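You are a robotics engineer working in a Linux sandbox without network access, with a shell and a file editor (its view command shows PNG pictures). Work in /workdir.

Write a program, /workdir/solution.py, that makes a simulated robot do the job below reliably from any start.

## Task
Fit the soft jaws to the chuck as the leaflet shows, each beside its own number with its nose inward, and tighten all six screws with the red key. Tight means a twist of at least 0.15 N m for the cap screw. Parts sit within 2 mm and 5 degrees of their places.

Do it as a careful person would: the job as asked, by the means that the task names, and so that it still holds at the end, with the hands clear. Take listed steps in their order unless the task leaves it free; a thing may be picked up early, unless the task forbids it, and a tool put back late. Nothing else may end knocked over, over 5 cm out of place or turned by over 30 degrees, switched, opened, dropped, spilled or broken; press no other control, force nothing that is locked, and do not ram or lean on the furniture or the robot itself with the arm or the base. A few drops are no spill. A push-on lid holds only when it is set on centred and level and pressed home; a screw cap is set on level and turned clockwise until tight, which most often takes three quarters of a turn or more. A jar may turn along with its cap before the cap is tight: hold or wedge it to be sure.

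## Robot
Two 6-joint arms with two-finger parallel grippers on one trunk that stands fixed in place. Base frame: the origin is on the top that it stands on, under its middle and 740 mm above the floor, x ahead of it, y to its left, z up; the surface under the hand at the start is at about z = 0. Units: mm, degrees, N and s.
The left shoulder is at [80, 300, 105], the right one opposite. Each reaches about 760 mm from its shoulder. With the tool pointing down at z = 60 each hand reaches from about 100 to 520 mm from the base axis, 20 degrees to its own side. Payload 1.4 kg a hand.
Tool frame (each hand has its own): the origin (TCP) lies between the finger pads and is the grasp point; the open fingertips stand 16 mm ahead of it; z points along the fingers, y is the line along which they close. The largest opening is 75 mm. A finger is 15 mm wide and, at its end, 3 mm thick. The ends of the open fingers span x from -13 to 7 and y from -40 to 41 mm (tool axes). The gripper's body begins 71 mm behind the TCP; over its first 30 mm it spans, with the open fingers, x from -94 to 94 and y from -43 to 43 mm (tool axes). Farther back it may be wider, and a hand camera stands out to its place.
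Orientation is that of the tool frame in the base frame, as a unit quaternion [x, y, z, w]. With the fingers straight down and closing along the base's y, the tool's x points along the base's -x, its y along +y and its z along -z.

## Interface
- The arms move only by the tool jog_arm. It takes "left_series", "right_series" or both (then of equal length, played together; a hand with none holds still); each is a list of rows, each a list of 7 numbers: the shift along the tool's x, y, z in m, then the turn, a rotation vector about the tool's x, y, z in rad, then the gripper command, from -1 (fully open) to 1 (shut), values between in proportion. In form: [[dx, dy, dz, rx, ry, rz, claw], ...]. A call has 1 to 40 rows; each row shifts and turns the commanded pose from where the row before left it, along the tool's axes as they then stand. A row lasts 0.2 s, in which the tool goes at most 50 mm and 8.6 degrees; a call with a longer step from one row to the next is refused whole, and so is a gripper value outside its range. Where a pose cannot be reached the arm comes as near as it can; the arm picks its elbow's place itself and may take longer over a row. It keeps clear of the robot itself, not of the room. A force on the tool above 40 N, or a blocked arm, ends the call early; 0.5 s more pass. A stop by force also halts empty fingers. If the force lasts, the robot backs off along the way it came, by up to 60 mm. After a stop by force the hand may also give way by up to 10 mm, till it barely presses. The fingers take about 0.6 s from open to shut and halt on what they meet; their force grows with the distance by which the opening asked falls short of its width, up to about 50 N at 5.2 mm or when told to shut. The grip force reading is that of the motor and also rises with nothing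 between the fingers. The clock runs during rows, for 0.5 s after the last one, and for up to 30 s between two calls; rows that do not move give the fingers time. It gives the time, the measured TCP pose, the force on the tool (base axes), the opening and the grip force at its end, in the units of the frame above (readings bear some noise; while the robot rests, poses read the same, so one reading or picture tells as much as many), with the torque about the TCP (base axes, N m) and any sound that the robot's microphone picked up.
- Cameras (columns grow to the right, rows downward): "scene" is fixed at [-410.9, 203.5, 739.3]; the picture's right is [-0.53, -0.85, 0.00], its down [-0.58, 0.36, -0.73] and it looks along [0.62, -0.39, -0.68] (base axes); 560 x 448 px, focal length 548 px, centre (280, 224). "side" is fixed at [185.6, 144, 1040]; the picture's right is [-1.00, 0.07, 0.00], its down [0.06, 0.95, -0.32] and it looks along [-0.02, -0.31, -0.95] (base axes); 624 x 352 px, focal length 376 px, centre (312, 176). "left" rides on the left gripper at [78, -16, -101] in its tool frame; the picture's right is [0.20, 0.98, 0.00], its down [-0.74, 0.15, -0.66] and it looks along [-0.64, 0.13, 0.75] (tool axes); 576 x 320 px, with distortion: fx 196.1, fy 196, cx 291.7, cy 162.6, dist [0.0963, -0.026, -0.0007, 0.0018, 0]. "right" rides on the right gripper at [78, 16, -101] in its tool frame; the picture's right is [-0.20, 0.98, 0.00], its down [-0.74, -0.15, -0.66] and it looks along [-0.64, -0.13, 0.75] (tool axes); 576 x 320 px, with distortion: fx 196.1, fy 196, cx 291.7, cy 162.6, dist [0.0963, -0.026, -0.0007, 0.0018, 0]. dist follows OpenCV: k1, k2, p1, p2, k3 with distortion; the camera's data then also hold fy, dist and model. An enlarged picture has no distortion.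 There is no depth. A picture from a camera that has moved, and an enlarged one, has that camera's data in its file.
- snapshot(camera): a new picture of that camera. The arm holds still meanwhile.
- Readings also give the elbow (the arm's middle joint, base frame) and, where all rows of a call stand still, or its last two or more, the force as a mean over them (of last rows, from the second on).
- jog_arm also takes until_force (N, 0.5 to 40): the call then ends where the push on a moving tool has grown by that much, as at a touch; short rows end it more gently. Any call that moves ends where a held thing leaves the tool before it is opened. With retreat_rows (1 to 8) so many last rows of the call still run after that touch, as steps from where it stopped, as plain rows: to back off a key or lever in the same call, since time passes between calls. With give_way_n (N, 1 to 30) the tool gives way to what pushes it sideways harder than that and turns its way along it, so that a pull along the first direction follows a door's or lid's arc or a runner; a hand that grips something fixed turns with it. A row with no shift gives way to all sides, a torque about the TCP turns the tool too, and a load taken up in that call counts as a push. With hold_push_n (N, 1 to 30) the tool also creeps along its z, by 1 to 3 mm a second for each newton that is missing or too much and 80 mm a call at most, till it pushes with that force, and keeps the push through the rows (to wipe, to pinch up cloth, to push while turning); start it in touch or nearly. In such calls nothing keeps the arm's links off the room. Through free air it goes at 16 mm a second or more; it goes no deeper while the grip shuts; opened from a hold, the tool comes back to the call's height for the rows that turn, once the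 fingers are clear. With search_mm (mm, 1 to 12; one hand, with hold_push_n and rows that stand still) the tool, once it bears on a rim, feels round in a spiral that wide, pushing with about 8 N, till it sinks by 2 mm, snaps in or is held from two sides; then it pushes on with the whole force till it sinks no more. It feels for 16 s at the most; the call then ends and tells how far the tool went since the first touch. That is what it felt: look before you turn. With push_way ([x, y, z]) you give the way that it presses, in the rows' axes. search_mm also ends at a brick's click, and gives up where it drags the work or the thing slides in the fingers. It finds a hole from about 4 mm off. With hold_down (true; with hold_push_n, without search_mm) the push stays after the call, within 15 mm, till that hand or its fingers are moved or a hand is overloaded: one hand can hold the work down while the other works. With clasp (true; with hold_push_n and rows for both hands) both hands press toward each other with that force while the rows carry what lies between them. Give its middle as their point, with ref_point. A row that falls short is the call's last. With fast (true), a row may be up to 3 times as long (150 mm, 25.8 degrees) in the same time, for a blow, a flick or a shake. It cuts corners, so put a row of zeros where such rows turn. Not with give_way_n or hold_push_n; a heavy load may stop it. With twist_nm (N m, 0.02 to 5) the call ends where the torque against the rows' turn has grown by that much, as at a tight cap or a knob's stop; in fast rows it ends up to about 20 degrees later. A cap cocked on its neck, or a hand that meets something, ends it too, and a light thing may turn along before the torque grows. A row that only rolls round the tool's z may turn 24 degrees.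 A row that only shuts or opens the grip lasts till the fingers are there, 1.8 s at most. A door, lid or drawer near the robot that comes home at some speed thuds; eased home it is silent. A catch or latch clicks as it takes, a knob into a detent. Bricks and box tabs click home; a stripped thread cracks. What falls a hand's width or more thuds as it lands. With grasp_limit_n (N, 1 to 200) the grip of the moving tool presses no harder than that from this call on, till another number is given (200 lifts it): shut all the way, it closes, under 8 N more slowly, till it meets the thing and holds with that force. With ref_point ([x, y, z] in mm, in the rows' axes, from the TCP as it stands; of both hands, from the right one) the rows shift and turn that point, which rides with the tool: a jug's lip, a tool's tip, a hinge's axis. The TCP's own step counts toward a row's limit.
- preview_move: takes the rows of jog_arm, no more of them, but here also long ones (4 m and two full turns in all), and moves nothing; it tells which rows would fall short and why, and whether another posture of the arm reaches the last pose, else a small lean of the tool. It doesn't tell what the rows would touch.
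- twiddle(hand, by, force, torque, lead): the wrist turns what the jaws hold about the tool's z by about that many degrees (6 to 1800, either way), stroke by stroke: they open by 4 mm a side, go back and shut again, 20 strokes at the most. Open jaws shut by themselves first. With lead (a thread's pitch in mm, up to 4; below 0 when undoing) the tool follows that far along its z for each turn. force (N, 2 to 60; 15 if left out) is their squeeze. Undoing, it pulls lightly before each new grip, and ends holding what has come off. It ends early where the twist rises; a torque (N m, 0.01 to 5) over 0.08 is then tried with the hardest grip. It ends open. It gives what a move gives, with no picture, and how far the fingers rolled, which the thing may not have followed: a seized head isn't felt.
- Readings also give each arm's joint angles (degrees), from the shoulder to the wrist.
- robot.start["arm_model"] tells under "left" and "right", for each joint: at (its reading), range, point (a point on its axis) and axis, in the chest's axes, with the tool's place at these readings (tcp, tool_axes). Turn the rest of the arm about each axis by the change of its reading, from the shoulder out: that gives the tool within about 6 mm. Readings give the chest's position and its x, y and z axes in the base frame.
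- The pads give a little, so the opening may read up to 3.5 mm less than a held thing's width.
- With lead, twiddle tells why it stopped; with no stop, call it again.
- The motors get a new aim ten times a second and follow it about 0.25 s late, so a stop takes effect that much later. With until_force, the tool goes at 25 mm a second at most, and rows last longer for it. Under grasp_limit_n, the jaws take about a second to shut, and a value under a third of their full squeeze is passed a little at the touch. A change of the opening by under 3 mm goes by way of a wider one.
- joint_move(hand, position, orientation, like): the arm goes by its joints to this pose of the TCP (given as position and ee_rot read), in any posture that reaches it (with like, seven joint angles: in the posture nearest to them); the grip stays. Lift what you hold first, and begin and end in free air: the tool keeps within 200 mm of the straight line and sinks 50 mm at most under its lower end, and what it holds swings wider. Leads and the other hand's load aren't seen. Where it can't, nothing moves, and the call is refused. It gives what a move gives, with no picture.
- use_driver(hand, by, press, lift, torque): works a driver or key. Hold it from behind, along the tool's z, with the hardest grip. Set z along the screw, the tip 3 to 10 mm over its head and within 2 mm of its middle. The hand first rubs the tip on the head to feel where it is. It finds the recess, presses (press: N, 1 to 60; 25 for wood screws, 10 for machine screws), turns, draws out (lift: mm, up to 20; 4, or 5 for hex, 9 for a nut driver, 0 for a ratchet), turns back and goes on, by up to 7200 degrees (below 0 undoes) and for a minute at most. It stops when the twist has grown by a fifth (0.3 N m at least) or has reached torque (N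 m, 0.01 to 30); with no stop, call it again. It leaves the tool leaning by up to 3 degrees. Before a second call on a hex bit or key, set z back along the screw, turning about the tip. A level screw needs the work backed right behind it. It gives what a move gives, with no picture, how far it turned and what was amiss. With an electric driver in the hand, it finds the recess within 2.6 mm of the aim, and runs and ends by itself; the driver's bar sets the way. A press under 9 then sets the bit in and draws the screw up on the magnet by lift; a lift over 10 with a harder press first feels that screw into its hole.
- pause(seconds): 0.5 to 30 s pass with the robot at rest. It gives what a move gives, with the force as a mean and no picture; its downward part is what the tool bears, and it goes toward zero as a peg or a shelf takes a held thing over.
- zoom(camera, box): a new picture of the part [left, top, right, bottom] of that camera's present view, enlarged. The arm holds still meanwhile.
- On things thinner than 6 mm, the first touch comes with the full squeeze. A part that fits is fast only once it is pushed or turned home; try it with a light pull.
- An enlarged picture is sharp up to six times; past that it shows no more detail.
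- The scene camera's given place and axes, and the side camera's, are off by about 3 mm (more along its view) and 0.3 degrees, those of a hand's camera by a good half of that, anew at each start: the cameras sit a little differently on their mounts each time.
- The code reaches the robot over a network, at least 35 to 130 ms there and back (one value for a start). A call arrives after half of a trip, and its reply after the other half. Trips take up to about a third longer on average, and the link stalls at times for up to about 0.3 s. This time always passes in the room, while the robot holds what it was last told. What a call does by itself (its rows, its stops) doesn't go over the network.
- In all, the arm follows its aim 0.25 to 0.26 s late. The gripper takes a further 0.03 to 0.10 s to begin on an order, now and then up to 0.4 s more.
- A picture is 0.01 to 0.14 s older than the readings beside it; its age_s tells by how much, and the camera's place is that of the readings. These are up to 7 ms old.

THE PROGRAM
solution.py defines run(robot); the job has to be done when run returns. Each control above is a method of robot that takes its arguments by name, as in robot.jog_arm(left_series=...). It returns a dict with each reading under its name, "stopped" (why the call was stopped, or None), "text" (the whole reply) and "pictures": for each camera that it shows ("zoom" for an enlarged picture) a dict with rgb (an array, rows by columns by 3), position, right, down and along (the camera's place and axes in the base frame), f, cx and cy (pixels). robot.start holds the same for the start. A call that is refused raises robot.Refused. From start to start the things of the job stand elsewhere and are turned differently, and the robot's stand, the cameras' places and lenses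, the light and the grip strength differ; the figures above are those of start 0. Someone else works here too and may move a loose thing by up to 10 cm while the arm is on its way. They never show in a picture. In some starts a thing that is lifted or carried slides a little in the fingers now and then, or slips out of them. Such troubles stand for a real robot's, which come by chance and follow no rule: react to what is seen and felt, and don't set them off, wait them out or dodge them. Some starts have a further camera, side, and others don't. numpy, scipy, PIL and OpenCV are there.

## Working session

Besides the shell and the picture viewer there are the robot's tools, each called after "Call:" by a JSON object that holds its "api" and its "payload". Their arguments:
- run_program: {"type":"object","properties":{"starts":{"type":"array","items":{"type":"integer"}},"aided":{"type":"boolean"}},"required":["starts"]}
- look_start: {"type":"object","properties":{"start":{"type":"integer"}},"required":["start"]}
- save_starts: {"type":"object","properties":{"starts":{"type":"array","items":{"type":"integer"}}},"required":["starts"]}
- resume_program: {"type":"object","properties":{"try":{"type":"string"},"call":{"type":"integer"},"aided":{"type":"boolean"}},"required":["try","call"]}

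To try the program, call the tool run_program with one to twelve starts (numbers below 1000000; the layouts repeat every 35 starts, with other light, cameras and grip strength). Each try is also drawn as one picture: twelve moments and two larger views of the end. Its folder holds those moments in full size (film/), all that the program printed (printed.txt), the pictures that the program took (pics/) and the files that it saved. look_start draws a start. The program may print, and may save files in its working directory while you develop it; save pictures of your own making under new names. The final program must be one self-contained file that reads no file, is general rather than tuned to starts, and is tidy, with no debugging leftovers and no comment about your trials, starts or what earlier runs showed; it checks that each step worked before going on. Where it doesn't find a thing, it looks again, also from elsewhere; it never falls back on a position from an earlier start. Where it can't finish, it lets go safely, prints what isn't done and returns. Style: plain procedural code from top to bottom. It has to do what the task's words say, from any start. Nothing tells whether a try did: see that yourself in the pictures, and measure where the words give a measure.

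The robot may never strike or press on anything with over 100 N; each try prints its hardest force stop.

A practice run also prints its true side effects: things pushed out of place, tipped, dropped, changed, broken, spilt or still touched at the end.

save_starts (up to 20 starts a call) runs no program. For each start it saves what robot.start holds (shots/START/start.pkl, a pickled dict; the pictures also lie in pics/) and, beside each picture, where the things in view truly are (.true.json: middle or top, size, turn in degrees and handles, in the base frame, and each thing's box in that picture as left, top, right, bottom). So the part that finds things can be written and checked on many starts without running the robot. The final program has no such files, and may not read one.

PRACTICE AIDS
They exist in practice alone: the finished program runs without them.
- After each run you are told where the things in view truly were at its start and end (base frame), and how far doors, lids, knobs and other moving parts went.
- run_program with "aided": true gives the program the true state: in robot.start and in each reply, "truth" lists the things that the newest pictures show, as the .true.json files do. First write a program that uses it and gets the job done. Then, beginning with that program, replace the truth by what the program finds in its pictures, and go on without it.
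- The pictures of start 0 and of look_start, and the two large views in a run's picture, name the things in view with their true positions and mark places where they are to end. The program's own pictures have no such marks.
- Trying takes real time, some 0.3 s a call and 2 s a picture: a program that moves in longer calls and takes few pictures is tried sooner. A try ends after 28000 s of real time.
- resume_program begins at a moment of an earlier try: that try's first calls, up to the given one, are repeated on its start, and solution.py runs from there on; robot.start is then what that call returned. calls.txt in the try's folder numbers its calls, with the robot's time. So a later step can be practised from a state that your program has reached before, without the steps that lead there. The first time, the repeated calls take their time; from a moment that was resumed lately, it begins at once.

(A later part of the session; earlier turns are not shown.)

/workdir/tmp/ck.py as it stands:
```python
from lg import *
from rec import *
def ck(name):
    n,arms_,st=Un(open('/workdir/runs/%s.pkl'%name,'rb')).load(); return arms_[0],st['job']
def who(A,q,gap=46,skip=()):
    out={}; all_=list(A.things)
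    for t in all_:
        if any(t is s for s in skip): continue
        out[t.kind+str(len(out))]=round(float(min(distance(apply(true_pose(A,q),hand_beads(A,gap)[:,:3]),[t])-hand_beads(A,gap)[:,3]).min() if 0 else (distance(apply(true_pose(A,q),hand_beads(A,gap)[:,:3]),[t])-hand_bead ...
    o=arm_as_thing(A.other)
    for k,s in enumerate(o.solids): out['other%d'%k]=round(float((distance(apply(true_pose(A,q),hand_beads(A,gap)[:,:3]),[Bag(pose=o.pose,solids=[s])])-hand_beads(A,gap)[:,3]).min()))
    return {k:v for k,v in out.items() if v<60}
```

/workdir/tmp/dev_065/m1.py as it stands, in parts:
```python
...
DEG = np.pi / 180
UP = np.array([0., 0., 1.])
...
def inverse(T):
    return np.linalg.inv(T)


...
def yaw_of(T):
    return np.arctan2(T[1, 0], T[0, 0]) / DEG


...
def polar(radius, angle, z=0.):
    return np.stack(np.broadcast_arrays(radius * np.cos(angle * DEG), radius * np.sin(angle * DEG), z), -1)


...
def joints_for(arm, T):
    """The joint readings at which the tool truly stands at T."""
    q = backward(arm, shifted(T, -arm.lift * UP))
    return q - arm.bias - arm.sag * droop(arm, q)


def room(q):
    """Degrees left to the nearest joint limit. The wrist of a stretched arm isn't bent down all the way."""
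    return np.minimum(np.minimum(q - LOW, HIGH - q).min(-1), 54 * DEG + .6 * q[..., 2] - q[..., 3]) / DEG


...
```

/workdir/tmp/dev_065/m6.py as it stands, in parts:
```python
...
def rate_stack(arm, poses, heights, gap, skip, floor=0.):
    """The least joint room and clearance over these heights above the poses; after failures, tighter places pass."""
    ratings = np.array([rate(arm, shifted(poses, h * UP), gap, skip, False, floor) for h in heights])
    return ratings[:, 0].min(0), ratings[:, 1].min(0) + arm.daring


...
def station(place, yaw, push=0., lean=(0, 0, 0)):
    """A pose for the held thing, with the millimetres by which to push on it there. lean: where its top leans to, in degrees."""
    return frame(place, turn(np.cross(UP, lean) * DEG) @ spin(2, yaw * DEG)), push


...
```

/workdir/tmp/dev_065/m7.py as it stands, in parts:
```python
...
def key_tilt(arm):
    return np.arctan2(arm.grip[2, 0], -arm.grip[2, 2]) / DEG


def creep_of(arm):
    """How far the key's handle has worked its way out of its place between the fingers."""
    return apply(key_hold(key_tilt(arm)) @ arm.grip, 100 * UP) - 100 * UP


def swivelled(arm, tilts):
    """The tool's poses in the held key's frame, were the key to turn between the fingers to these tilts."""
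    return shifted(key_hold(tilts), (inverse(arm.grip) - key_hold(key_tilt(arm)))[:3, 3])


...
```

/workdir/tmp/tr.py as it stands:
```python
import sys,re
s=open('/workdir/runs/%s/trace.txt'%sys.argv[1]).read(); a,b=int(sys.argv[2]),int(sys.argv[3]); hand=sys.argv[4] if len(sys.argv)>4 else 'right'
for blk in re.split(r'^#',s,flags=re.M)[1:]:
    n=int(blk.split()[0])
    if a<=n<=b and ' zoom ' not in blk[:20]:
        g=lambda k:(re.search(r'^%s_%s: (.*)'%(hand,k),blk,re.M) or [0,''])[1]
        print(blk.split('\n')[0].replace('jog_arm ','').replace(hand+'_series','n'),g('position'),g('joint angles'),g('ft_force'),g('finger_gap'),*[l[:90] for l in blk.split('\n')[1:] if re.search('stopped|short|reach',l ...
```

View /workdir/tmp/a.jpg

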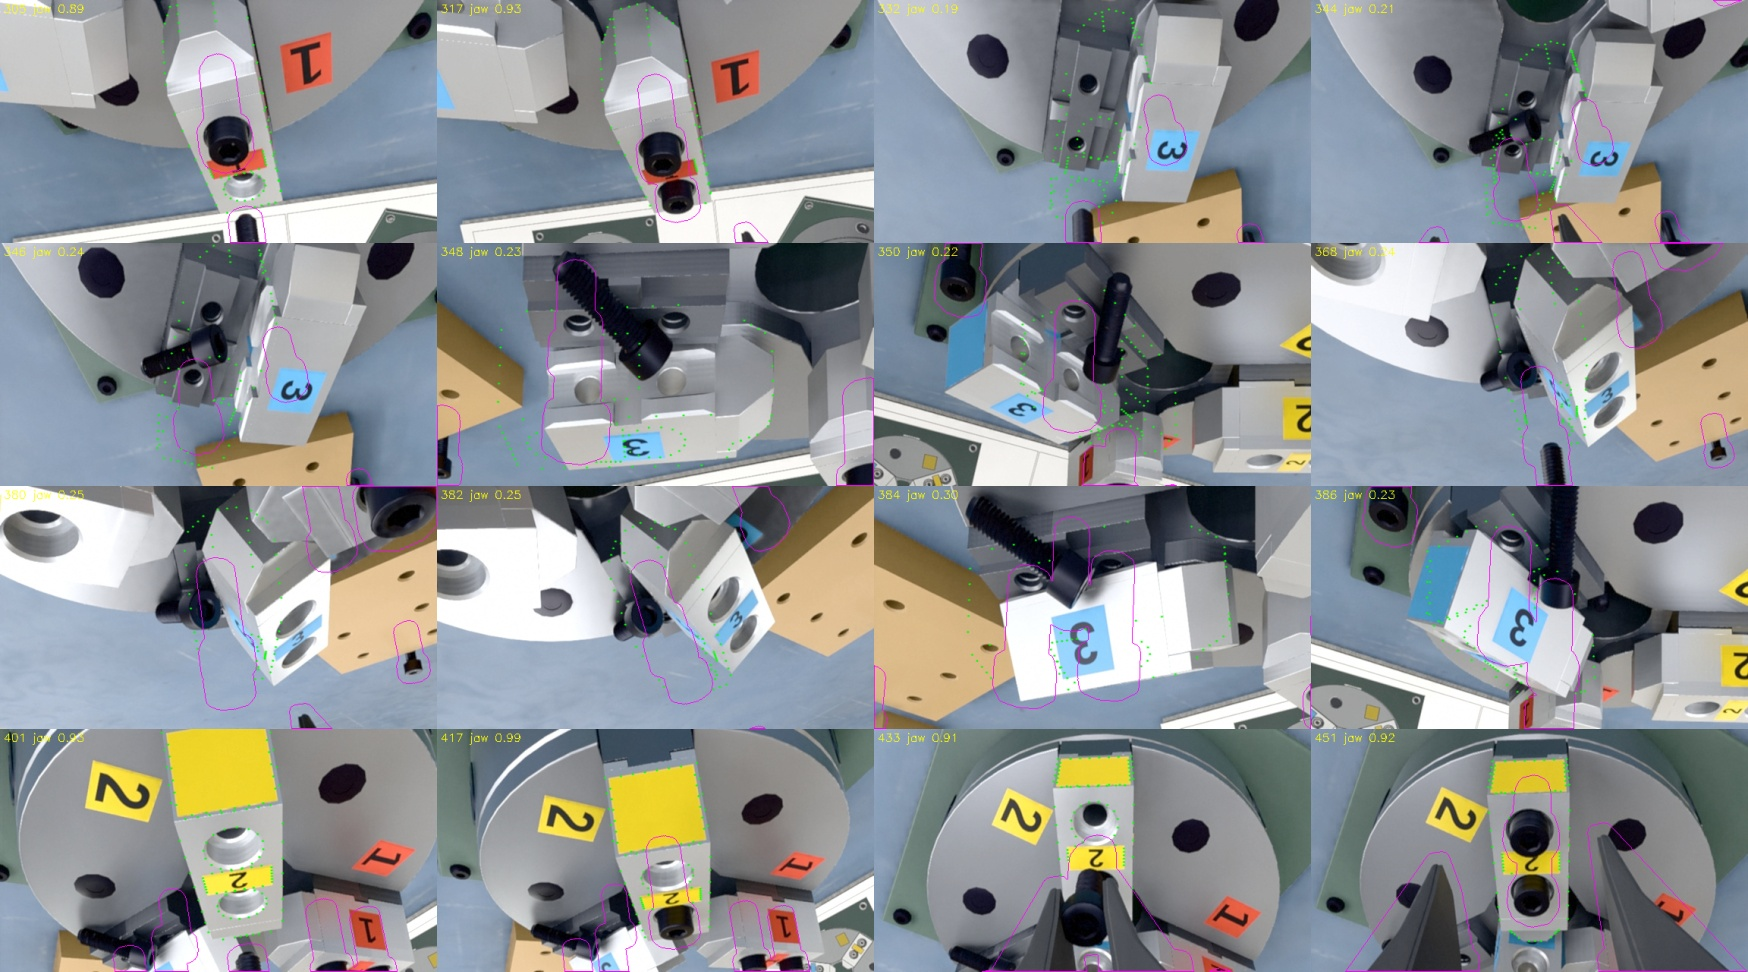

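```bash
cd /workdir/tmp; grep -v "screw?\|jaw fits\|^cal\|key?\|lookout\|block?" ../runs/065_start39/dbg.txt | cut -c1-150 | head -100; grep -c "== step" ../runs/065_start39/dbg.txt
```

```text
leaflet [494.97  78.91] -31.682975605865522
leaflet [496.53  76.71] -31.87194297602412
jaw! 1 [107.82  47.18  30.  ] [-0. -0. -1.]
jaw! 2 [231.38  44.3    0.  ] [ 0. -0.  1.]
jaw! 0 [ 117.64 -147.82    0.  ] [0. 0. 1.]
== step 0 call 78 at 135 s cpu 19 sim 92
jaw merits 1 2.0 -9.0
jaw merits 2 1.84 1.52
jaw merits 0 1.92 -9.0
jaw hover 0.87 105 [-1.41 -1.08  2.46 -0.07 -0.42 -0.95]
grasp jaw 25.8 53.7
in hand 0.81 65 [ 0.83 -0.47 -0.23 -0.44 -0.28 -0.12] gap 25.8
STOP stopped in row 11 (right hand): the held thing left the tool; the commanded pose is now the measured one 0.0 [47.27 20.32 86.57 64.36  2.08 39.17
TROUBLE the jaw slipped from the fingers
== step 1 call 90 at 152 s cpu 20 sim 109
jaw! 2 [337.03  -0.44  13.  ] [-0.  1. -0.]
jaw merits 1 1.94 -9.0
jaw merits 0 1.8 -9.08
jaw merits 2 1.16 -9.0
shift right -5.0 None
shift right 1.5998469423812405 (array([164. ,   0. ,  26.1]), array([1., 0., 0.]), np.float64(-40.000000000000014))
TROUBLE the jaw isn't where it was seen
== step 2 call 97 at 180 s cpu 28 sim 127
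jaw! 1 [109.96  46.01   0.  ] [ 0. -0.  1.]
jaw merits 0 1.83 -9.02
jaw merits 2 1.15 -9.0
jaw merits 1 1.71 0.59
jaw hover 0.85 95 [2.34 0.98 2.96 1.55 1.69 0.43]
grasp jaw 25.8 52.9
in hand 0.92 67 [ 1.3   0.52  0.64  0.03 -0.03 -0.61] gap 25.8
in hand 0.9 66 [ 0.16 -0.18  0.29 -0.27  0.02  0.31] gap 25.8
chuck 1.0 116 [ 0.74 -1.37  1.48  0.16 -0.25 -0.04]
   down [-0.89 -0.09 -1.42 -0.4   0.5   0.03]
   rubbed [-1.14  0.28 -1.4  -0.19  0.44  0.4 ]
seated 0.88 0.95 [ 0.38  0.04 -0.62  0.4  -0.13 -0.12]
== step 3 call 123 at 225 s cpu 30 sim 159
jaw merits 0 1.92 -9.0
jaw merits 2 1.15 -9.0
shift right 3.7529670639536574 (array([164., -80.,   0.]), array([0., 0., 1.]), np.float64(140.0))
jaw hover 0.88 119 [-1.73 -0.03  1.79  0.15 -0.3  -0.35]
grasp jaw 25.8 53.0
STOP None 18.3 [ 72.17  -5.31 123.    66.48  -0.54  -5.75]
TROUBLE the jaw slipped from the fingers
== step 4 call 133 at 237 s cpu 31 sim 176
jaw! 0 [ 114.65 -148.02   13.  ] [-0.  1. -0.]
jaw merits 2 1.13 -9.0
jaw merits 0 1.86 -9.0
shift right -5.0 None
shift right -5.0 None
shift right 1.992403876506001 (array([164., -80.,  13.]), array([-0.,  1., -0.]), np.float64(73.78580470263655))
jaw hover 0.93 78 [-1.18  2.18 -2.15  1.96  2.62 -0.21]
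grasp jaw 29.4 52.5
in hand 0.82 55 [ 0.37  0.21  0.07  1.02 -0.3   0.01] gap 29.4
in hand 0.84 56 [-0.06  0.45 -0.12  0.45 -0.2   0.02] gap 29.4
set down [-0.12  0.15  1.3 ] [ 0.03 -0.32  0.29]
== step 5 call 151 at 270 s cpu 37 sim 205
jaw merits 2 1.15 -9.0
jaw merits 0 2.0 -9.0
shift right -5.0 None
shift right -5.0 None
shift right 1.9982639151305137 (array([164., -40.,  13.]), array([ 0.,  1., -0.]), np.float64(73.78084390501647))
jaw hover 0.95 79 [ 1.2  -1.49  1.43  1.72 -0.14  0.46]
grasp jaw 29.6 53.0
in hand 0.77 50 [-0.72  0.39 -0.65  1.89 -0.11 -0.39] gap 29.6
in hand 0.74 48 [-0.01  0.24 -0.04 -0.04  0.05  0.42] gap 29.6
set down [-0.88 -0.7   1.4 ] [-0.22 -0.25  0.17]
== step 6 call 166 at 296 s cpu 43 sim 229
jaw merits 2 1.15 -9.0
jaw merits 0 2.0 -9.0
shift right -5.0 None
shift right -5.0 None
shift right 1.998219865195034 (array([164., -40.,  13.]), array([-0.,  1.,  0.]), np.float64(73.4624301122146))
jaw hover 0.94 77 [ 0.09 -0.32  1.03  1.96  0.16  0.65]
grasp jaw 29.6 53.1
in hand 0.75 49 [-0.12  0.48 -0.01  2.11 -0.37 -0.25] gap 29.6
in hand 0.71 46 [ 0.05 -0.1   0.01  0.01 -0.02 -0.03] gap 29.6
set down [-0.9  -0.65  1.62] [ 0.04 -0.23  0.1 ]
== step 7 call 181 at 321 s cpu 50 sim 252
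jaw merits 2 1.15 -9.0
jaw merits 0 2.0 -9.0
shift right -5.0 None
shift right -5.0 None
shift right 1.9977697629554456 (array([164., -40.,  13.]), array([-0.,  1., -0.]), np.float64(73.23429805636185))
jaw hover 0.95 78 [ 0.37 -0.73  1.12  1.68  0.29  0.93]
grasp jaw 29.4 53.1
in hand 0.73 47 [-0.11  0.66 -1.95  1.9  -0.07 -0.25] gap 29.4
in hand 0.72 47 [-0.01 -0.01 -0.06  0.15  0.05 -0.07] gap 29.4
set down [-0.69  0.61  1.45] [0.01 0.07 0.06]
== step 8 call 196 at 345 s cpu 55 sim 273
jaw merits 2 1.15 -9.0
jaw merits 0 2.0 -9.0
shift right -5.0 None
shift right -5.0 None
shift right 1.998755613634363 (array([164., -40.,  13.]), array([-0.,  1., -0.]), np.float64(73.30184851325795))
jaw hover 0.94 77 [-0.34 -0.41  1.07  1.81 -0.01  0.41]
grasp jaw 29.6 53.6
in hand 0.72 46 [ 0.27  0.94 -0.93  1.94 -0.18 -0.11] gap 29.6
in hand 0.72 47 [ 0.06 -0.12 -0.02  0.11 -0.   -0.1 ] gap 29.6
set down [-0.14  1.04  1.66] [-0.02 -0.07  0.02]
== step 9 call 211 at 369 s cpu 60 sim 295
90
```

```bash
cd /workdir/tmp; cat > h3.py <<'E'
from ck import *
for name in ('065_start41/s19','065_start58/s18'):
    A,job=ck(name); key=A.held; home=key.home; yaw=yaw_of(home); foot=home[:3,3]
    tilts=np.r_[key_tilt(A),np.arange(45,83,5)]
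    print(name,foot,yaw,key_tilt(A),creep_of(A),A.q/DEG)
    print(rate_stack(A, home @ swivelled(A, tilts), (0, 25, 55), 44, []))
    mouth=foot+40*UP; beside=mouth+polar(13,yaw+90)
    for p in (mouth,beside,mouth-polar(13,yaw+90)):
        q=joints_for(A,np.array([station(p+z*UP,yaw)[0] for z in (13,0,-14,-40)])@inverse(A.grip)); print(room(q), q[0]/DEG)
E
python h3.py; grep -n -B12 -A8 "TROUBLE the key can't" ../runs/065_start42/dbg.txt | cut -c1-140;  grep -n -B6 -A6 "held up" ../runs/065_start58/dbg.txt | cut -c1-200
```

```text
065_start41/s19 [ 610.02 -399.33    5.69] -44.81434093002773 43.034600881057244 [-12.82   0.12   1.43] [-5.25 48.57 34.44 59.62 26.52 29.17]
(array([ 9.9 , 17.27, 30.59, 40.72, 43.47, 40.82, 38.42, 36.36, 34.71]), array([38.56, 38.95, 40.04, 41.27, 42.62, 32.91, 23.86, 15.88,  9.5 ]))
[10.77 17.58 23.23 31.31] [-5.23 48.45 34.77 59.51 26.56 29.23]
[-3.02  9.13 16.48 25.91] [-4.1  55.66 20.98 66.55 27.22 30.26]
[18.49 23.9  28.74 36.  ] [-6.4  44.22 42.49 55.58 25.87 28.17]
065_start58/s18 [ 611.39 -410.05   10.15] -45.65332657053075 43.44689991352791 [-14.98   0.18   0.52] [-6.52 51.86 28.15 63.02 24.33 29.87]
(array([ 4.2 , 11.73, 27.01, 37.86, 45.96, 43.35, 41.  , 38.97, 37.35]), array([44.07, 44.38, 45.47, 46.69, 46.25, 36.21, 26.84, 18.41, 11.35]))
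[ 5.41 13.7  20.03 28.72] [-6.42 51.29 29.41 62.29 24.41 29.93]
[-10.67   3.29  12.5   23.  ] [-5.29 59.62 13.33 70.5  25.08 30.95]
[14.68 20.7  25.93 33.61] [-7.59 46.29 38.68 57.56 23.72 28.89]
1167-      key 0.89 63 [-0.26 -0.   -0.11 -0.    0.09  0.06] gap 17.3
1168-      jaw 0.96 23 [ 0.09 -0.05 -0.98]
1169-   entry 0 0 [-0.5  -0.39 -4.84] 0
1170-      crept [-6.52 -0.07  2.57] 38.9
1171-   stroke 440 [-0.25  1.04 -0.26] 0 0.03 False
1172-      key 0.89 63 [-0.38 -0.   -0.09  0.    0.08 -0.08] gap 17.3
1173-      jaw 0.95 19 [ 0.17 -0.46 -1.23]
1174-   entry 0 0 [-0.67 -0.04 -4.47] 0
1175-      crept [-6.75 -0.07  2.49] 39.0
1176-      key 0.91 74 [ 3.3   0.79  2.05 -0.11 -1.12  0.06] gap 17.3
1177-   reseated 4 [-6.25 -0.16  1.11] 33.9
1178-   stroke 560 [ 0.52 -3.15 -2.92] 0 0.02 False
1179:TROUBLE the key can't be brought there
1180-== step 22 call 1221 at 1922 s cpu 339 sim 1642
1181-plan strokes 120 8.528814107544733
1182-      key 0.62 48 [ 9.08 -0.62 -0.11 -0.36 -6.02  0.59] gap 17.3
1183-in hand 0.93 84 [10.91  2.86 -0.41  1.66 -6.38  1.12] gap 17.3
1184-      key 0.94 80 [-0.5   0.15  0.18  0.09  0.05 -0.22] gap 17.3
1185-      jaw 0.89 63 [-1.13  0.01  0.03]
1186-   entry 0 60 [ 1.28 -0.19 -6.47] -60
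1187-      crept [-6.76 -0.31 -0.4 ] 27.6
77-== step 2 call 116 at 203 s cpu 17 sim 151
78-jaw merits 2 2.0 1.56
79-      jaw fits 2 [(0.16, 18), (0.07, 9), (0.17, 18), (0.82, 65), (0.71, 37), (0.7, 37), (0.32, 33)] [ 99.43 -55.65   2.76] [0.02 0.01 1.  ] 115
80-jaw hover 0.82 65 [41.86 40.15  2.76  0.63 -0.99 -3.16]
81-SHORT ["right hand out of reach, approached as far as the arm can: row 4 (row 4: the arm would meet the robot's body; short by 5.0 mm and 0.0 degrees)"]
82-STOP out of reach 45.6 [ 83.76   0.19 122.47  49.58  -5.57 -32.44]
83:TROUBLE the right hand is held up
84-== step 3 call 122 at 211 s cpu 17 sim 164
85-jaw merits 2 1.61 1.41
86-      jaw fits 2 [(0.88, 115), (0.88, 115), (0.68, 80), (0.88, 115), (0.67, 57), (0.6, 50), (0.51, 36)] [ 99.77 -55.54   2.6 ] [0.02 0.   1.  ] 115
87-jaw hover 0.88 115 [ 0.33 -0.1  -0.16  0.27 -0.87 -0.57]
88-grasp jaw 25.7 57.7
89-in hand 0.92 79 [ 0.67  1.46 -0.24  0.29 -1.11 -0.07] gap 25.7
```

```bash
cd /workdir/tmp; python tr.py 065_start42 1215 1223 | cut -c1-170; grep -n "TROUBLE\|^pick\|== step\|views" ../runs/065_start42/dbg.txt | cut -c1-130 | head -64; sed -n '/^def screw_view/,/^def spot_key/p' ../dev/m5.py | head -120
```

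```text
1215 {'n': 3, 'grasp_limit_n': 1} [470.1, -169.9, 181.5] [9.2, 27.7, 0.0, 59.4, 78.0, 55.0, -63.8] [-0.5, 0.6, -0.9] 18.0
1216 {'n': 3} [469.0, -169.9, 182.7] [10.7, 29.9, 0.0, 54.6, 81.8, 58.9, -63.1] [-0.5, -0.1, 0.3] 18.0
1217 {'n': 2} [469.1, -169.7, 184.7] [10.7, 30.1, 0.0, 53.9, 82.4, 58.9, -63.1] [0.3, 0.4, -0.9] 18.0
1218 {'n': 3, 'grasp_limit_n': 200} [469.1, -169.7, 184.7] [10.7, 30.0, 0.0, 53.9, 82.4, 58.9, -63.1] [1.2, 0.1, -0.2] 17.3
1221 {'n': 17, 'twist_nm': 0.25} [468.5, -168.0, 183.0] [25.3, 32.1, 0.0, 50.9, 85.1, 122.1, 63.4] [-2.7, -2.6, -1.5] 17.3
1222 {'n': 23} [435.8, -282.3, 210.0] [-4.2, 13.8, 0.0, 70.9, 76.2, 62.9, -51.9] [-0.3, 0.8, -0.5] 17.3
1223 {'n': 6} [438.1, -282.3, 197.0] [-4.1, 13.8, 0.0, 74.1, 73.5, 62.9, -52.2] [-0.5, 0.0, -0.1] 17.3
160:== step 0 call 163 at 279 s cpu 55 sim 183
174:== step 1 call 188 at 330 s cpu 56 sim 220
187:== step 2 call 212 at 378 s cpu 58 sim 255
196:== step 3 call 227 at 405 s cpu 59 sim 280
208:== step 4 call 249 at 451 s cpu 60 sim 318
266:pick 1.85 [ 500.68 -412.45   -1.06] [-14.76  32.39  81.91  47.49  -4.11 -15.06] angle 20 30.0
267:   views [3 3 3 3 3 3 3 3 3] 3
278:== step 5 call 326 at 550 s cpu 82 sim 405
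279:pick 1.84 [ 336.64 -318.24   -0.15] [ -3.29  -5.17 128.84  38.08   0.28  -4.43] angle 20 30.0
280:   views [3 3 3 3 3 3 3 3 3] 3
291:== step 6 call 353 at 582 s cpu 84 sim 445
292:pick 1.54 [ 611.28 -200.47   -1.2 ] [  4.11  47.28  62.19  42.4  -28.07 -41.85] angle 40 30.0
293:   views [3 3 3 3 3 3 3] 3
307:== step 7 call 390 at 633 s cpu 86 sim 500
308:pick 1.21 [ 611.71 -441.66   -0.38] [-14.35  52.88  49.11  49.77   0.86  -0.45] angle 30 30.0
309:   views [2 2 2 2 2] 2
322:== step 8 call 426 at 674 s cpu 88 sim 553
323:pick 1.07 [ 656.59 -407.46   -0.42] [-9.53 51.83 55.24 34.75  3.94  3.26] angle 40 30.0
324:   views [2] 2
336:== step 9 call 461 at 718 s cpu 90 sim 608
337:pick 1.01 [ 492.16 -282.6     1.72] [ 1.48 38.62 70.14 66.77  8.52 44.93] angle 10 30.0
338:   views [0 0 0 0 0 0 0 3] 3
345:TROUBLE the screw isn't where it was seen
346:== step 10 call 467 at 730 s cpu 94 sim 623
458:TROUBLE a screw isn't found
459:== step 11 call 554 at 849 s cpu 136 sim 720
502:pick 1.49 [ 490.76 -284.53    6.09] [ 0.95 37.44 71.12 66.38  7.87 44.47] angle 10 30.0
503:   views [0 1 0 0 0 0 3 0 0] 3
510:TROUBLE the screw isn't where it was seen
511:== step 12 call 591 at 904 s cpu 158 sim 766
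590:pick 1.6 [ 490.12 -284.76    6.12] [ 1.   37.85 70.43 67.11  8.04 44.5 ] angle 10 30.0
591:   views [0 1 0 0 0 0 0 3 0] 3
598:TROUBLE the screw isn't where it was seen
599:== step 13 call 655 at 998 s cpu 190 sim 843
668:pick 1.83 [ 490.57 -285.86    6.29] [ 0.88 38.02 70.11 67.3   8.08 44.38] angle 10 30.0
669:   views [0 1 1 0 0 0 0 0 3] 3
676:TROUBLE the screw isn't where it was seen
677:== step 14 call 717 at 1087 s cpu 217 sim 916
748:pick 1.83 [ 490.64 -285.67    6.32] [ 0.88 38.08 70.01 67.37  8.02 44.38] angle 10 30.0
749:   views [0 1 1 0 0 0 0 3 0] 3
756:TROUBLE the screw isn't where it was seen
757:== step 15 call 777 at 1165 s cpu 241 sim 981
774:pick 1.77 [ 494.51 -284.52    0.43] [ 1.21 38.43 70.79 64.77  7.15 37.2 ] angle 10 30.0
775:   views [0 0 0 0 0 0 0 3 0] 3
782:TROUBLE the screw isn't where it was seen
783:== step 16 call 798 at 1190 s cpu 248 sim 1006
845:pick 1.7 [ 492.02 -285.91    1.56] [ 1.13 38.55 70.29 66.64  8.62 44.56] angle 10 30.0
846:   views [0 0 0 0 0 0 0 3 0] 3
853:TROUBLE the screw isn't where it was seen
854:== step 17 call 850 at 1257 s cpu 269 sim 1059
870:pick 1.83 [ 490.03 -287.14    5.25] [ 0.7  37.01 72.01 65.69  8.02 44.19] angle 10 30.0
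871:   views [0 0 1 0 0 0 0 0 3] 3
878:TROUBLE the screw isn't where it was seen
879:== step 18 call 867 at 1279 s cpu 275 sim 1081
986:TROUBLE a screw isn't found
987:== step 19 call 956 at 1397 s cpu 312 sim 1178
1039:pick 1.61 [ 491.48 -284.89    1.43] [ 1.19 38.56 70.31 66.72  8.48 44.64] angle 10 30.0
1040:   views [0 0 0 0 0 0 0 3 0] 3
1054:== step 20 call 1018 at 1476 s cpu 329 sim 1251
1150:== step 21 call 1178 at 1834 s cpu 338 sim 1552
1179:TROUBLE the key can't be brought there
1180:== step 22 call 1221 at 1922 s cpu 339 sim 1642
1255:== step 23 call 1328 at 2205 s cpu 343 sim 1867
1329:== step 24 call 1431 at 2467 s cpu 347 sim 2093
def screw_view(arm, point, half):
    """An enlarged picture of a screw's place, masked where the block, the chuck and its jaws stand in front."""
    picture = view(arm, box_about(point, half, -5, 5), 2, [jaw for jaw in of_kind(arm, "jaw") if jaw.placed and point[2] < CHUCK_TOP])
    if point[2] < CHUCK_TOP:
        cover(picture, apply(of_kind(arm, "chuck")[0].pose, polar(83.5, np.arange(0, 360, 10))))
    for block in of_kind(arm, "block"):
        cover(picture, apply(block.pose, np.c_[tuple(grid((-70, 70), (-50, 50), (BLOCK,)))]), 0, int(BLOCK) - 1)
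    return picture


def darkness(picture, screw):
    """How bright the brighter parts of the screw's axis are, against what lies beside it."""
    rows, _, u, normal = lay_outline(picture, screw.pose, screw.outline)
    axis = apply(inverse(picture.pose) @ screw.pose, np.linspace(screw.sunk + 3, SCREW - 3, 12)[:, None] * UP)
    axis = pixels(picture, axis[in_sight(picture, axis)])
    if len(u) == 0 or len(axis) == 0:
        return 9.
    inside, beside = (sample(blurred(picture, 1.5), p[None])[0].mean(1) for p in (axis, u + 5 * normal))
    return np.percentile(inside, 80) / np.median(beside)


def make_out_screw(arm, pictures, point, reach, hunches=()):
    """The screw, standing, leaning or lying, that best explains these pictures of the point, if any does.

    In the shade, a glint can make it lighter than the ground.
    """
    lifted = [Bag(**{**vars(p), "rgb": 40 * np.log(25 + p.rgb.astype("f4")), "blurs": {}}) for p in pictures]
    best, screws = (.55, None), rests(arm, point) + list(hunches)
    for upright, views, colour, least in ((True, pictures, DARK, .55), (False, lifted, DARK, .55), (True, pictures, ANY, .75), (False, pictures, ANY, .75)):
        guesses = []
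        for screw in [make_screw(s.pose, s.sunk) for s in screws if (s.pose[2, 2] > .99) == upright and best[0] < (.85 if colour is DARK else .7)]:
            screw.outline = partial(screw.outline, colour=colour)
            scores, poses = zip(*[slide(p, [screw.pose], screw.outline, reach * p.f / np.linalg.norm(point - p.pose[:3, 3]), True) for p in views])
            screw.pose = poses[-1]
            if screw.sunk or distance(apply(screw.pose, np.outer((3, 17, 31), UP)), of_kind(arm, "block")).min() > -3:
                guesses.append((np.mean(scores) - .015 * np.linalg.norm((poses[0] - poses[-1])[:3, 3]), screw))
        for score, screw in [guess for guess in sorted(guesses, key=lambda guess: -guess[0]) if guess[0] > (.5 if colour is DARK else .42)][:1 if upright else 2]:
            middle = middle_of(screw)
            poses = [flat(*middle, yaw) @ frame(-middle) @ screw.pose for yaw in ([0] if upright else range(-9, 10, 3))]
            found = locate(views[-1], screw, poses, 3, (1.5, 1.5, 1.5, 1, 1, 1) if upright else (1, 1, 1, 6, 4, 1))
            screw.pose = found.pose
            dbg("screw?", point, "score %.2f share %.2f n %d dark %.2f tilt %.0f sunk %d" % (score, found.share, found.count, darkness(pictures[-1], screw), np.arccos(min(1, screw.pose[2, 2])) / DEG, screw.sunk), middle_of(screw), "any" * (colour is ANY))
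            if found.share > max(best[0], least) and found.count > 32 - 8 * len(pictures) and darkness(pictures[-1], screw) < 2 * found.share - .85:
                best = found.share, screw
    return best[1]


def stands_apart(picture, point):
    """Whether the dark patch at this point has lighter ground on most sides."""
    scale, image = picture.f / np.linalg.norm(point - picture.pose[:3, 3]), blurred(picture, 1.)
    light = sample(image, (project(picture, point) + polar(np.r_[0, np.full(16, 24 * scale)], 22.5 * np.arange(17))[:, :2])[None])[0].mean(1)
    return (light[1:] > 1.3 * light[0] + 3).sum() > 9


def spot_screws(arm, picture):
    """Enlarge each dark patch of about a screw's size."""
    for point in suspects(arm, picture, peaks(picture, DARK, 2.2, 12, 40), 20, 520, ("jaw", "key", "holder")):
        known = [Bag(pose=s.pose, solids=s.solids, berth=7) for s in of_kind(arm, "screw")]
        bodies = [Bag(pose=c.pose, solids=c.solids[:1]) for c in of_kind(arm, "chuck")]
        if len(known) < 6 and 90 < np.linalg.norm(point[:2] - arm.base) < 720 and stands_apart(picture, point) and not behind(picture, point[None], known + bodies)[0]:
            screw = make_out_screw(arm, [screw_view(arm, point, 27)], point, 14)
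            if screw and distance(middle_of(screw), known) > 0:
                arm.things.append(screw)
    return len(of_kind(arm, "screw")) == 6


def spot_tools(arm, picture):
    spot_jaws(arm, picture)
    if not of_kind(arm, "key"):
        spot_key(arm, picture)
    if not of_kind(arm, "block"):
        spot_block(arm, picture)
    return bool(of_kind(arm, "key") and of_kind(arm, "block"))


def survey(arm, middle, reach, spotter, stops):
    """Look over the table about a point, always from where most that is new shows, till the spotter has all it seeks."""
    off = np.c_[tuple(grid(*[np.arange(-reach, reach, 30)] * 2, (18,)))] + [*arm.dice.uniform(0, 30, 2), 0]
    points, away = off + [*middle[:2], 0], np.linalg.norm(off, axis=1) / reach
    hidden = (distance(points, arm.things) < 0) | (apply(inverse(of_kind(arm, "leaflet")[0].pose), points)[:, 1] > 60)
    chance = np.maximum(1 - away ** 2, 0) ** 2 * ~hidden
    heading, radius, roll = grid(range(-105, 121, 15) if arm.hand == "right" else range(-130, -39, 15), (170, 240, 310, 380), range(-90, 91, 45))
    poses = lookout(arm, heading + arm.dice.uniform(-5, 5), radius, roll)
    spare, free = rate(arm, poses, floor=arm.floor)
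    poses = poses[(spare > 1) & (free > 15)]
    X = apply(inverse(poses @ arm.mount), points)
    blank = prepare(Bag(rgb=np.zeros(arm.size[::-1]), pose=arm.mount, gap=arm.gap, **arm.lens), arm.mount)
    shown, q = in_sight(blank, X) & (np.linalg.norm(X, axis=2) < 460), joints_for(arm, poses)
    for _ in range(min(stops, len(poses))):
        k = np.argmax(shown @ chance / (1 + span(q, arm.q) / 400))
        travel(arm, poses[k])
        picture = wide_view(arm)
        dbg("lookout", arm.hand, poses[k][:3, 3], round(q[k, 5] / DEG), spotter.__name__, "%.1f of %.1f" % (shown[k] @ chance, chance.sum()))
        if spotter(arm, picture):
            return True
        chance[shown[k]] *= np.where(behind(picture, points[shown[k]], arm.things), .6, .12)
        shown[k] = False
    return False
```

```bash
cd /workdir/tmp; sed -n '339,344p;504,509p;670,675p;1041,1046p' ../runs/065_start42/dbg.txt | cut -c1-150; python lg.py 065_start42 "t=='screw' and (462<c<=467 or 588<=c<=591 or 714<=c<=717)" 4; sed -n '/^def rests/,/^def screw_view/p' ../dev/m5.py
```

```text
screw? [ 492.4  -282.35   19.22] score 0.65 share 0.83 n 45 dark 1.18 tilt 1 sunk 0 [ 491.33 -283.94   20.47] 
screw? [ 492.4  -282.35   19.22] score 0.64 share 0.42 n 25 dark 1.23 tilt 84 sunk 0 [ 499.95 -280.47    5.67] 
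screw? [ 492.4  -282.35   19.22] score 0.64 share 0.42 n 25 dark 1.09 tilt 83 sunk 0 [ 495.34 -282.52   11.87] 
screw? [ 492.4  -282.35   19.22] score 0.67 share 0.96 n 52 dark 1.21 tilt 0 sunk 0 [ 491.9  -283.69   20.14] any
screw? [ 492.4  -282.35   19.22] score 0.61 share 0.47 n 28 dark 1.14 tilt 84 sunk 0 [ 495.61 -282.24   11.54] any
screw? [ 492.4  -282.35   19.22] score 0.60 share 0.43 n 26 dark 1.22 tilt 82 sunk 0 [ 500.05 -280.93    6.01] any
screw? [ 490.83 -284.48   23.59] score 0.64 share 0.85 n 46 dark 1.15 tilt 1 sunk 0 [ 490.06 -284.6    22.45] 
screw? [ 490.83 -284.48   23.59] score 0.65 share 0.42 n 25 dark 1.22 tilt 83 sunk 0 [ 495.57 -282.5    11.9 ] 
screw? [ 490.83 -284.48   23.59] score 0.64 share 0.37 n 22 dark 1.40 tilt 84 sunk 0 [ 500.33 -280.4     5.63] 
screw? [ 490.83 -284.48   23.59] score 0.65 share 0.96 n 52 dark 1.12 tilt 0 sunk 0 [ 492.78 -283.48   19.15] any
screw? [ 490.83 -284.48   23.59] score 0.60 share 0.47 n 28 dark 1.22 tilt 84 sunk 0 [ 495.8  -282.27   11.67] any
screw? [ 490.83 -284.48   23.59] score 0.59 share 0.32 n 19 dark 0.39 tilt 82 sunk 0 [ 499.53 -279.41    6.16] any
screw? [ 490.8  -285.73   23.79] score 0.60 share 0.83 n 45 dark 1.24 tilt 1 sunk 0 [ 489.8  -285.3    22.62] 
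screw? [ 490.8  -285.73   23.79] score 0.68 share 0.43 n 26 dark 1.21 tilt 83 sunk 0 [ 495.36 -283.18   11.89] 
screw? [ 490.8  -285.73   23.79] score 0.68 share 0.42 n 25 dark 1.33 tilt 82 sunk 0 [ 499.77 -281.5     6.13] 
screw? [ 490.8  -285.73   23.79] score 0.61 share 0.98 n 53 dark 1.19 tilt 0 sunk 0 [ 492.58 -284.12   19.3 ] any
screw? [ 490.8  -285.73   23.79] score 0.59 share 0.43 n 26 dark 1.21 tilt 82 sunk 0 [ 495.39 -283.21   12.01] any
screw? [ 490.8  -285.73   23.79] score 0.59 share 0.43 n 26 dark 1.36 tilt 82 sunk 0 [ 500.12 -281.47    5.97] any
screw? [ 491.75 -284.64   18.93] score 0.60 share 0.85 n 46 dark 1.12 tilt 1 sunk 0 [ 490.62 -282.41   20.64] 
screw? [ 491.75 -284.64   18.93] score 0.60 share 0.38 n 23 dark 1.40 tilt 84 sunk 0 [ 499.65 -278.23    5.71] 
screw? [ 491.75 -284.64   18.93] score 0.59 share 0.42 n 25 dark 1.22 tilt 82 sunk 0 [ 494.82 -280.62   12.06] 
screw? [ 491.75 -284.64   18.93] score 0.63 share 0.98 n 53 dark 1.11 tilt 0 sunk 0 [ 491.86 -281.83   19.49] any
at grasp [ 0.35 -0.01  0.1   0.19  0.04  0.12]
grasp screw 12.2 57.2
18
def rests(arm, point):
    """The ways in which a screw can stand, lean or lie about this point."""
    screws, ground = [], [0.]
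    for chuck in of_kind(arm, "chuck"):
        out = np.abs(apply(inverse(chuck.pose), point)[:2]).max() - 95
        ground = [0.] * int(out > -12) + [PLATE] * int(out < 12)
    for block in of_kind(arm, "block"):
        local = apply(inverse(block.pose), point)[:2]
        out = np.abs(local) - (70, 50)
        for hole in apply(block.pose, BLOCK_HOLES[np.linalg.norm(BLOCK_HOLES[:, :2] - local, axis=1) < 34]):
            screws.append(make_screw(frame([*(hole + .25 * (point - hole))[:2], PLATE]), BLOCK - PLATE))
        if abs(out.max()) < 28:
            ways = [yaw_of(block.pose) + (180 * (local[k] > 0), 270 - 180 * (local[k] < 0))[k] for k in (0, 1) if abs(out[k]) < 28]
            screws += [make_screw(flat(*point[:2], 16.5, way + more) @ frame(R=spin(1, 35 * DEG)) @ frame(-17.5 * UP)) for way in ways for more in (-20, 0, 20)]
        ground = ground * int(out.max() > -20) + [BLOCK] * int(out.max() < 5)
    for z in ground:
        screws += [make_screw(frame([*point[:2], z]))] * int(z < BLOCK)
        screws += [make_screw(flat(*point[:2], z + 5.4, yaw) @ frame(R=spin(1, 84 * DEG)) @ frame(-17.5 * UP)) for yaw in range(0, 360, 15)]
    return screws


def screw_view(arm, point, half):
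```

View /workdir/tmp/a.jpg

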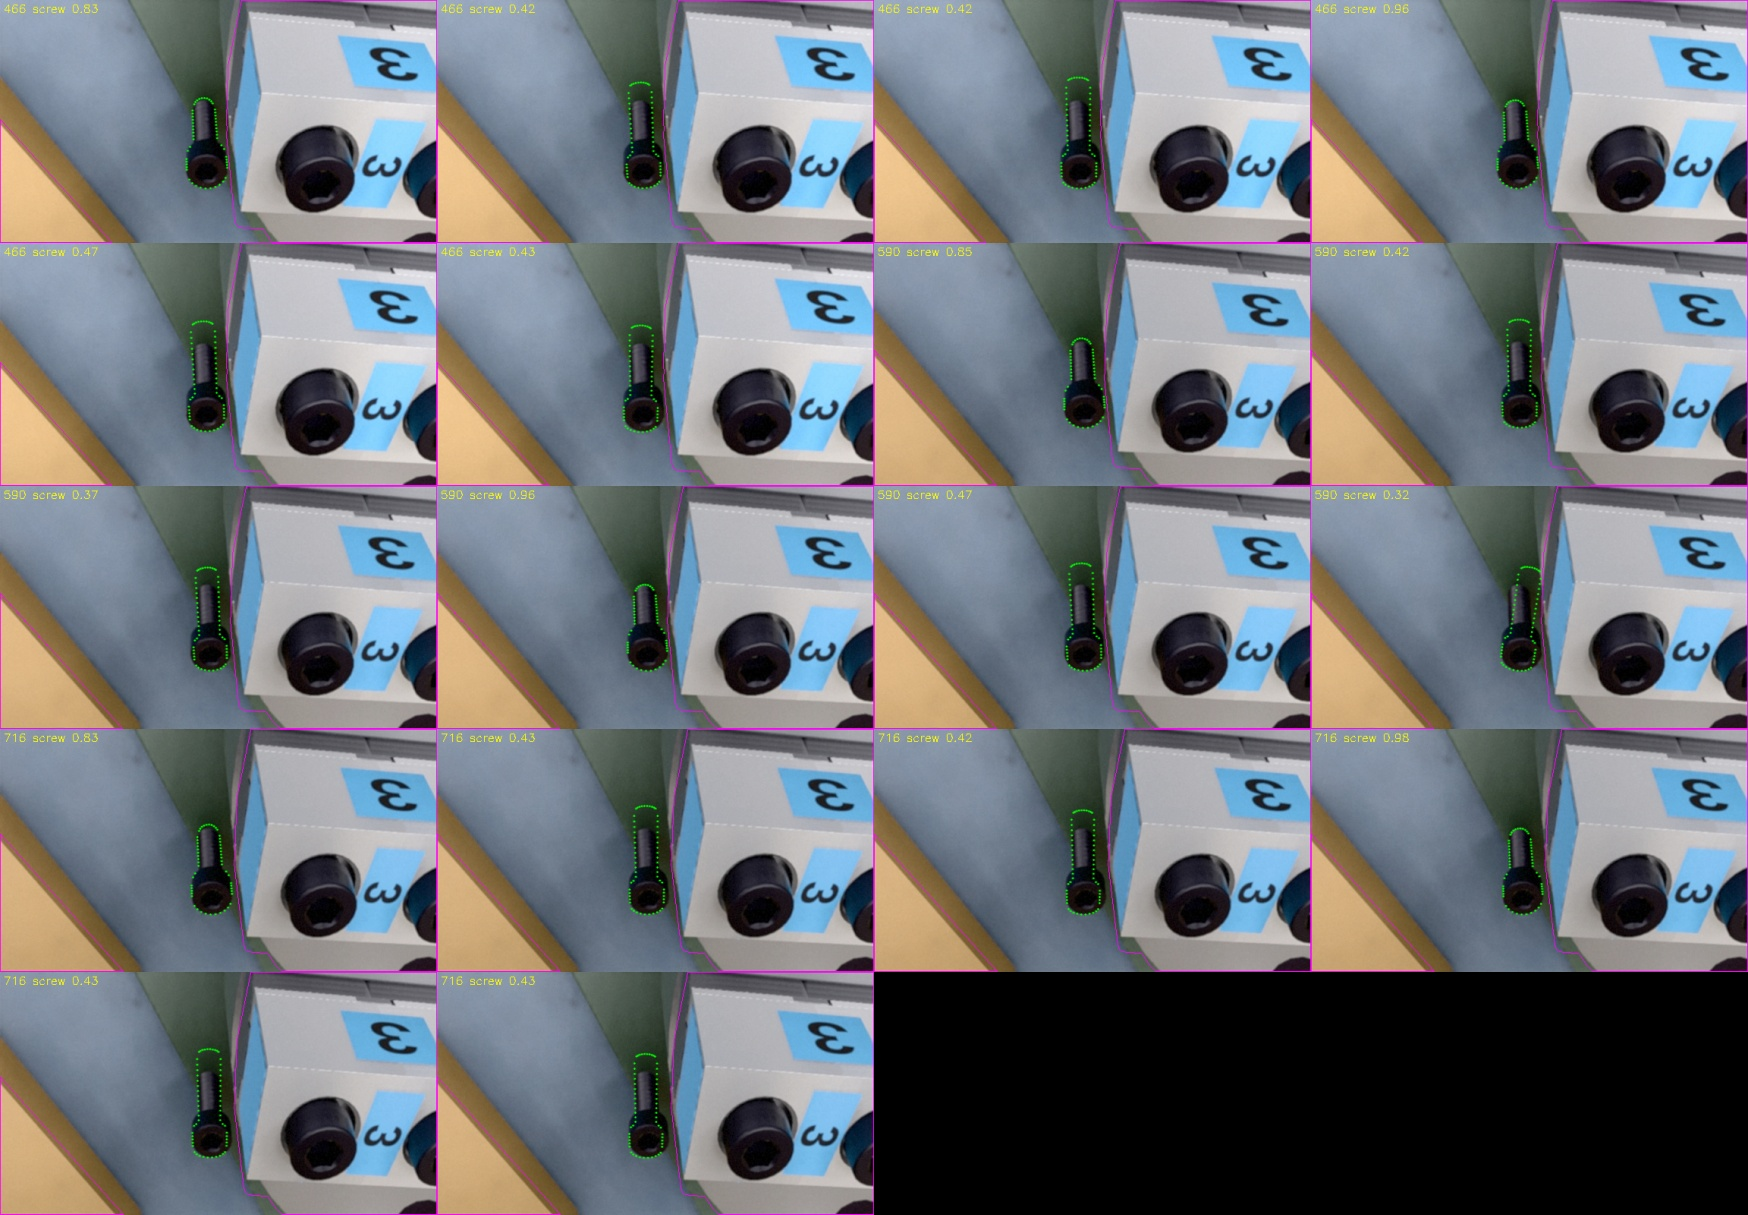

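```bash
cd /workdir/tmp; cat ed.py; sed -n '/^def make_out_jaw/,/^def spot_key/p;/^def vantages/,/^def rests/p' ../dev/m5.py | awk '/^def /{p=($2 ~ /^(make_out_jaw|vantages|spot_jaws|label_matches)/)} p' ; sed -n '/^def view/,/^def note_sighting/p' ../dev/m3.py | head -30; grep -h "^jaw [0-9-]" ../runs/0[56]*/dbg.txt | awk '{print $3}' | sort -n | head -12 | tr '\n' ' '; grep -B1 "jaw! 1 \[107" ../runs/065_start39/dbg.txt
```

```text
import re
def sub(f,a,b,n=1):
    f='/workdir/dev/'+f+'.py'; s=open(f).read(); assert a in s,(f,a); open(f,'w').write(s.replace(a,b) if n==0 else s.replace(a,b,n))
def swap(f,name,new):
    f='/workdir/dev/'+f+'.py'; s=open(f).read(); m=re.search(r'^def %s\(.*?(?=^def |^# ---|\Z)'%name,s,re.S|re.M); assert m,name
    open(f,'w').write((s[:m.start()]+(new.strip('\n')+'\n\n\n' if new else '')+s[m.end():]).rstrip('\n')+'\n')
def vantages(arm, point):
    """Stay where the hand is, then take it to up to three other places from which this point shows."""
    yield
    poses, q = viewpoints(arm, point, (25, 0, 55), range(-90, 91, 15), (0, 10, 20, 30, 40), (-12, 0, 12), 10)
    for T in spread_out(arm, poses, q, 3) if len(q) else ():
        travel(arm, T)
        yield


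def label_matches(picture, jaw, pose):
    """Whether the label that faces the camera best has this jaw's colour, if any faces it."""
    eye = apply(inverse(pose), picture.pose[:3, 3])
    facings = [unit(np.cross(u, v)) @ unit(eye - middle) for middle, u, v in JAW_LABELS]
    middle, u, v = JAW_LABELS[np.argmax(facings)]
    spots = project(picture, apply(pose, middle + .75 * np.array([u + v, u - v, -u - v, v - u])))
    return max(facings) < .3 or (hue_number(sample(blurred(picture, 1.), spots[None])[0]) == jaw.number).sum() > 1


def make_out_jaw(picture, jaw, poses, reach):
def make_out_jaw(picture, jaw, poses, reach):
    """The best fit of the jaw near these poses, the other way round, or as its labels suggest; None if none is good."""
    """The best fit of the jaw near these poses, the other way round, or as its labels suggest; None if none is good."""
    near = locate(picture, jaw, poses, reach, (reach, reach, 10, 3, 3, 10))
    near = locate(picture, jaw, poses, reach, (reach, reach, 10, 3, 3, 10))
    rough = [fit([picture], T, jaw.outline, (15, 15, 15, 8, 8, 8), reaches=(8, 4)) for T in label_poses(picture, jaw)]
    rough = [fit([picture], T, jaw.outline, (15, 15, 15, 8, 8, 8), reaches=(8, 4)) for T in label_poses(picture, jaw)]
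    starts = [poses[0], near.pose @ flat(0, 0, 0, 180)] + [levelled(found.pose, 12) for found in sorted(rough, key=lambda found: -found.count)[:4]]
    starts = [poses[0], near.pose @ flat(0, 0, 0, 180)] + [levelled(found.pose, 12) for found in sorted(rough, key=lambda found: -found.count)[:4]]
    fits = [near] + [fit([picture], T, jaw.outline, (15, 15, 15, 3, 3, 3), reaches=(6, 4, 2.5, 2.5)) for T in starts]
    fits = [near] + [fit([picture], T, jaw.outline, (15, 15, 15, 3, 3, 3), reaches=(6, 4, 2.5, 2.5)) for T in starts]
    found = max(fits, key=lambda found: found.count * found.share)
    found = max(fits, key=lambda found: found.count * found.share)
    dbg("      jaw fits", jaw.number, [(round(f.share, 2), f.count) for f in fits], found.pose[:3, 3], found.pose[2, :3], round(yaw_of(found.pose)))
    dbg("      jaw fits", jaw.number, [(round(f.share, 2), f.count) for f in fits], found.pose[:3, 3], found.pose[2, :3], round(yaw_of(found.pose)))
    if found.share > .62 and found.count * found.share > 24 and label_matches(picture, jaw, found.pose):
    if found.share > .62 and found.count * found.share > 24 and label_matches(picture, jaw, found.pose):
        return found
        return found




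def spot_jaws(arm, picture):
def spot_jaws(arm, picture):
    for k in {0, 1, 2} - {jaw.number for jaw in of_kind(arm, "jaw")}:
    for k in {0, 1, 2} - {jaw.number for jaw in of_kind(arm, "jaw")}:
        spot_jaw(arm, picture, k)
        spot_jaw(arm, picture, k)
    return len(of_kind(arm, "jaw")) == 3
    return len(of_kind(arm, "jaw")) == 3




def view(arm, points, pad=8, hide=()):
    """An enlarged picture of these points, with the hand, its load and the given things masked."""
    picture = prepare(look(arm, points, pad), arm.mount)
    for thing in hide:
        cover_thing(picture, thing)
    return picture


def outline_points(thing):
    return apply(thing.pose, thing.outline[:, :3]) if thing.kind == "chuck" else corners(thing)


# ---------------------------------------------------------------- calibration
# The joints read a few degrees off. Sightings of one fixed thing from many sides tell by how much.

def note_sighting(arm, picture, found):
0.19 0.24 0.57 0.67 0.79 0.8 0.82 0.83 0.83 0.84 0.85 0.85       jaw fits 1 [(0.33, 35), (0.1, 11), (0.33, 29), (0.8, 33), (0.53, 31)] [106.82  50.35  27.63] [-0. -0. -1.] -104
jaw! 1 [107.82  47.18  30.  ] [-0. -0. -1.]
```

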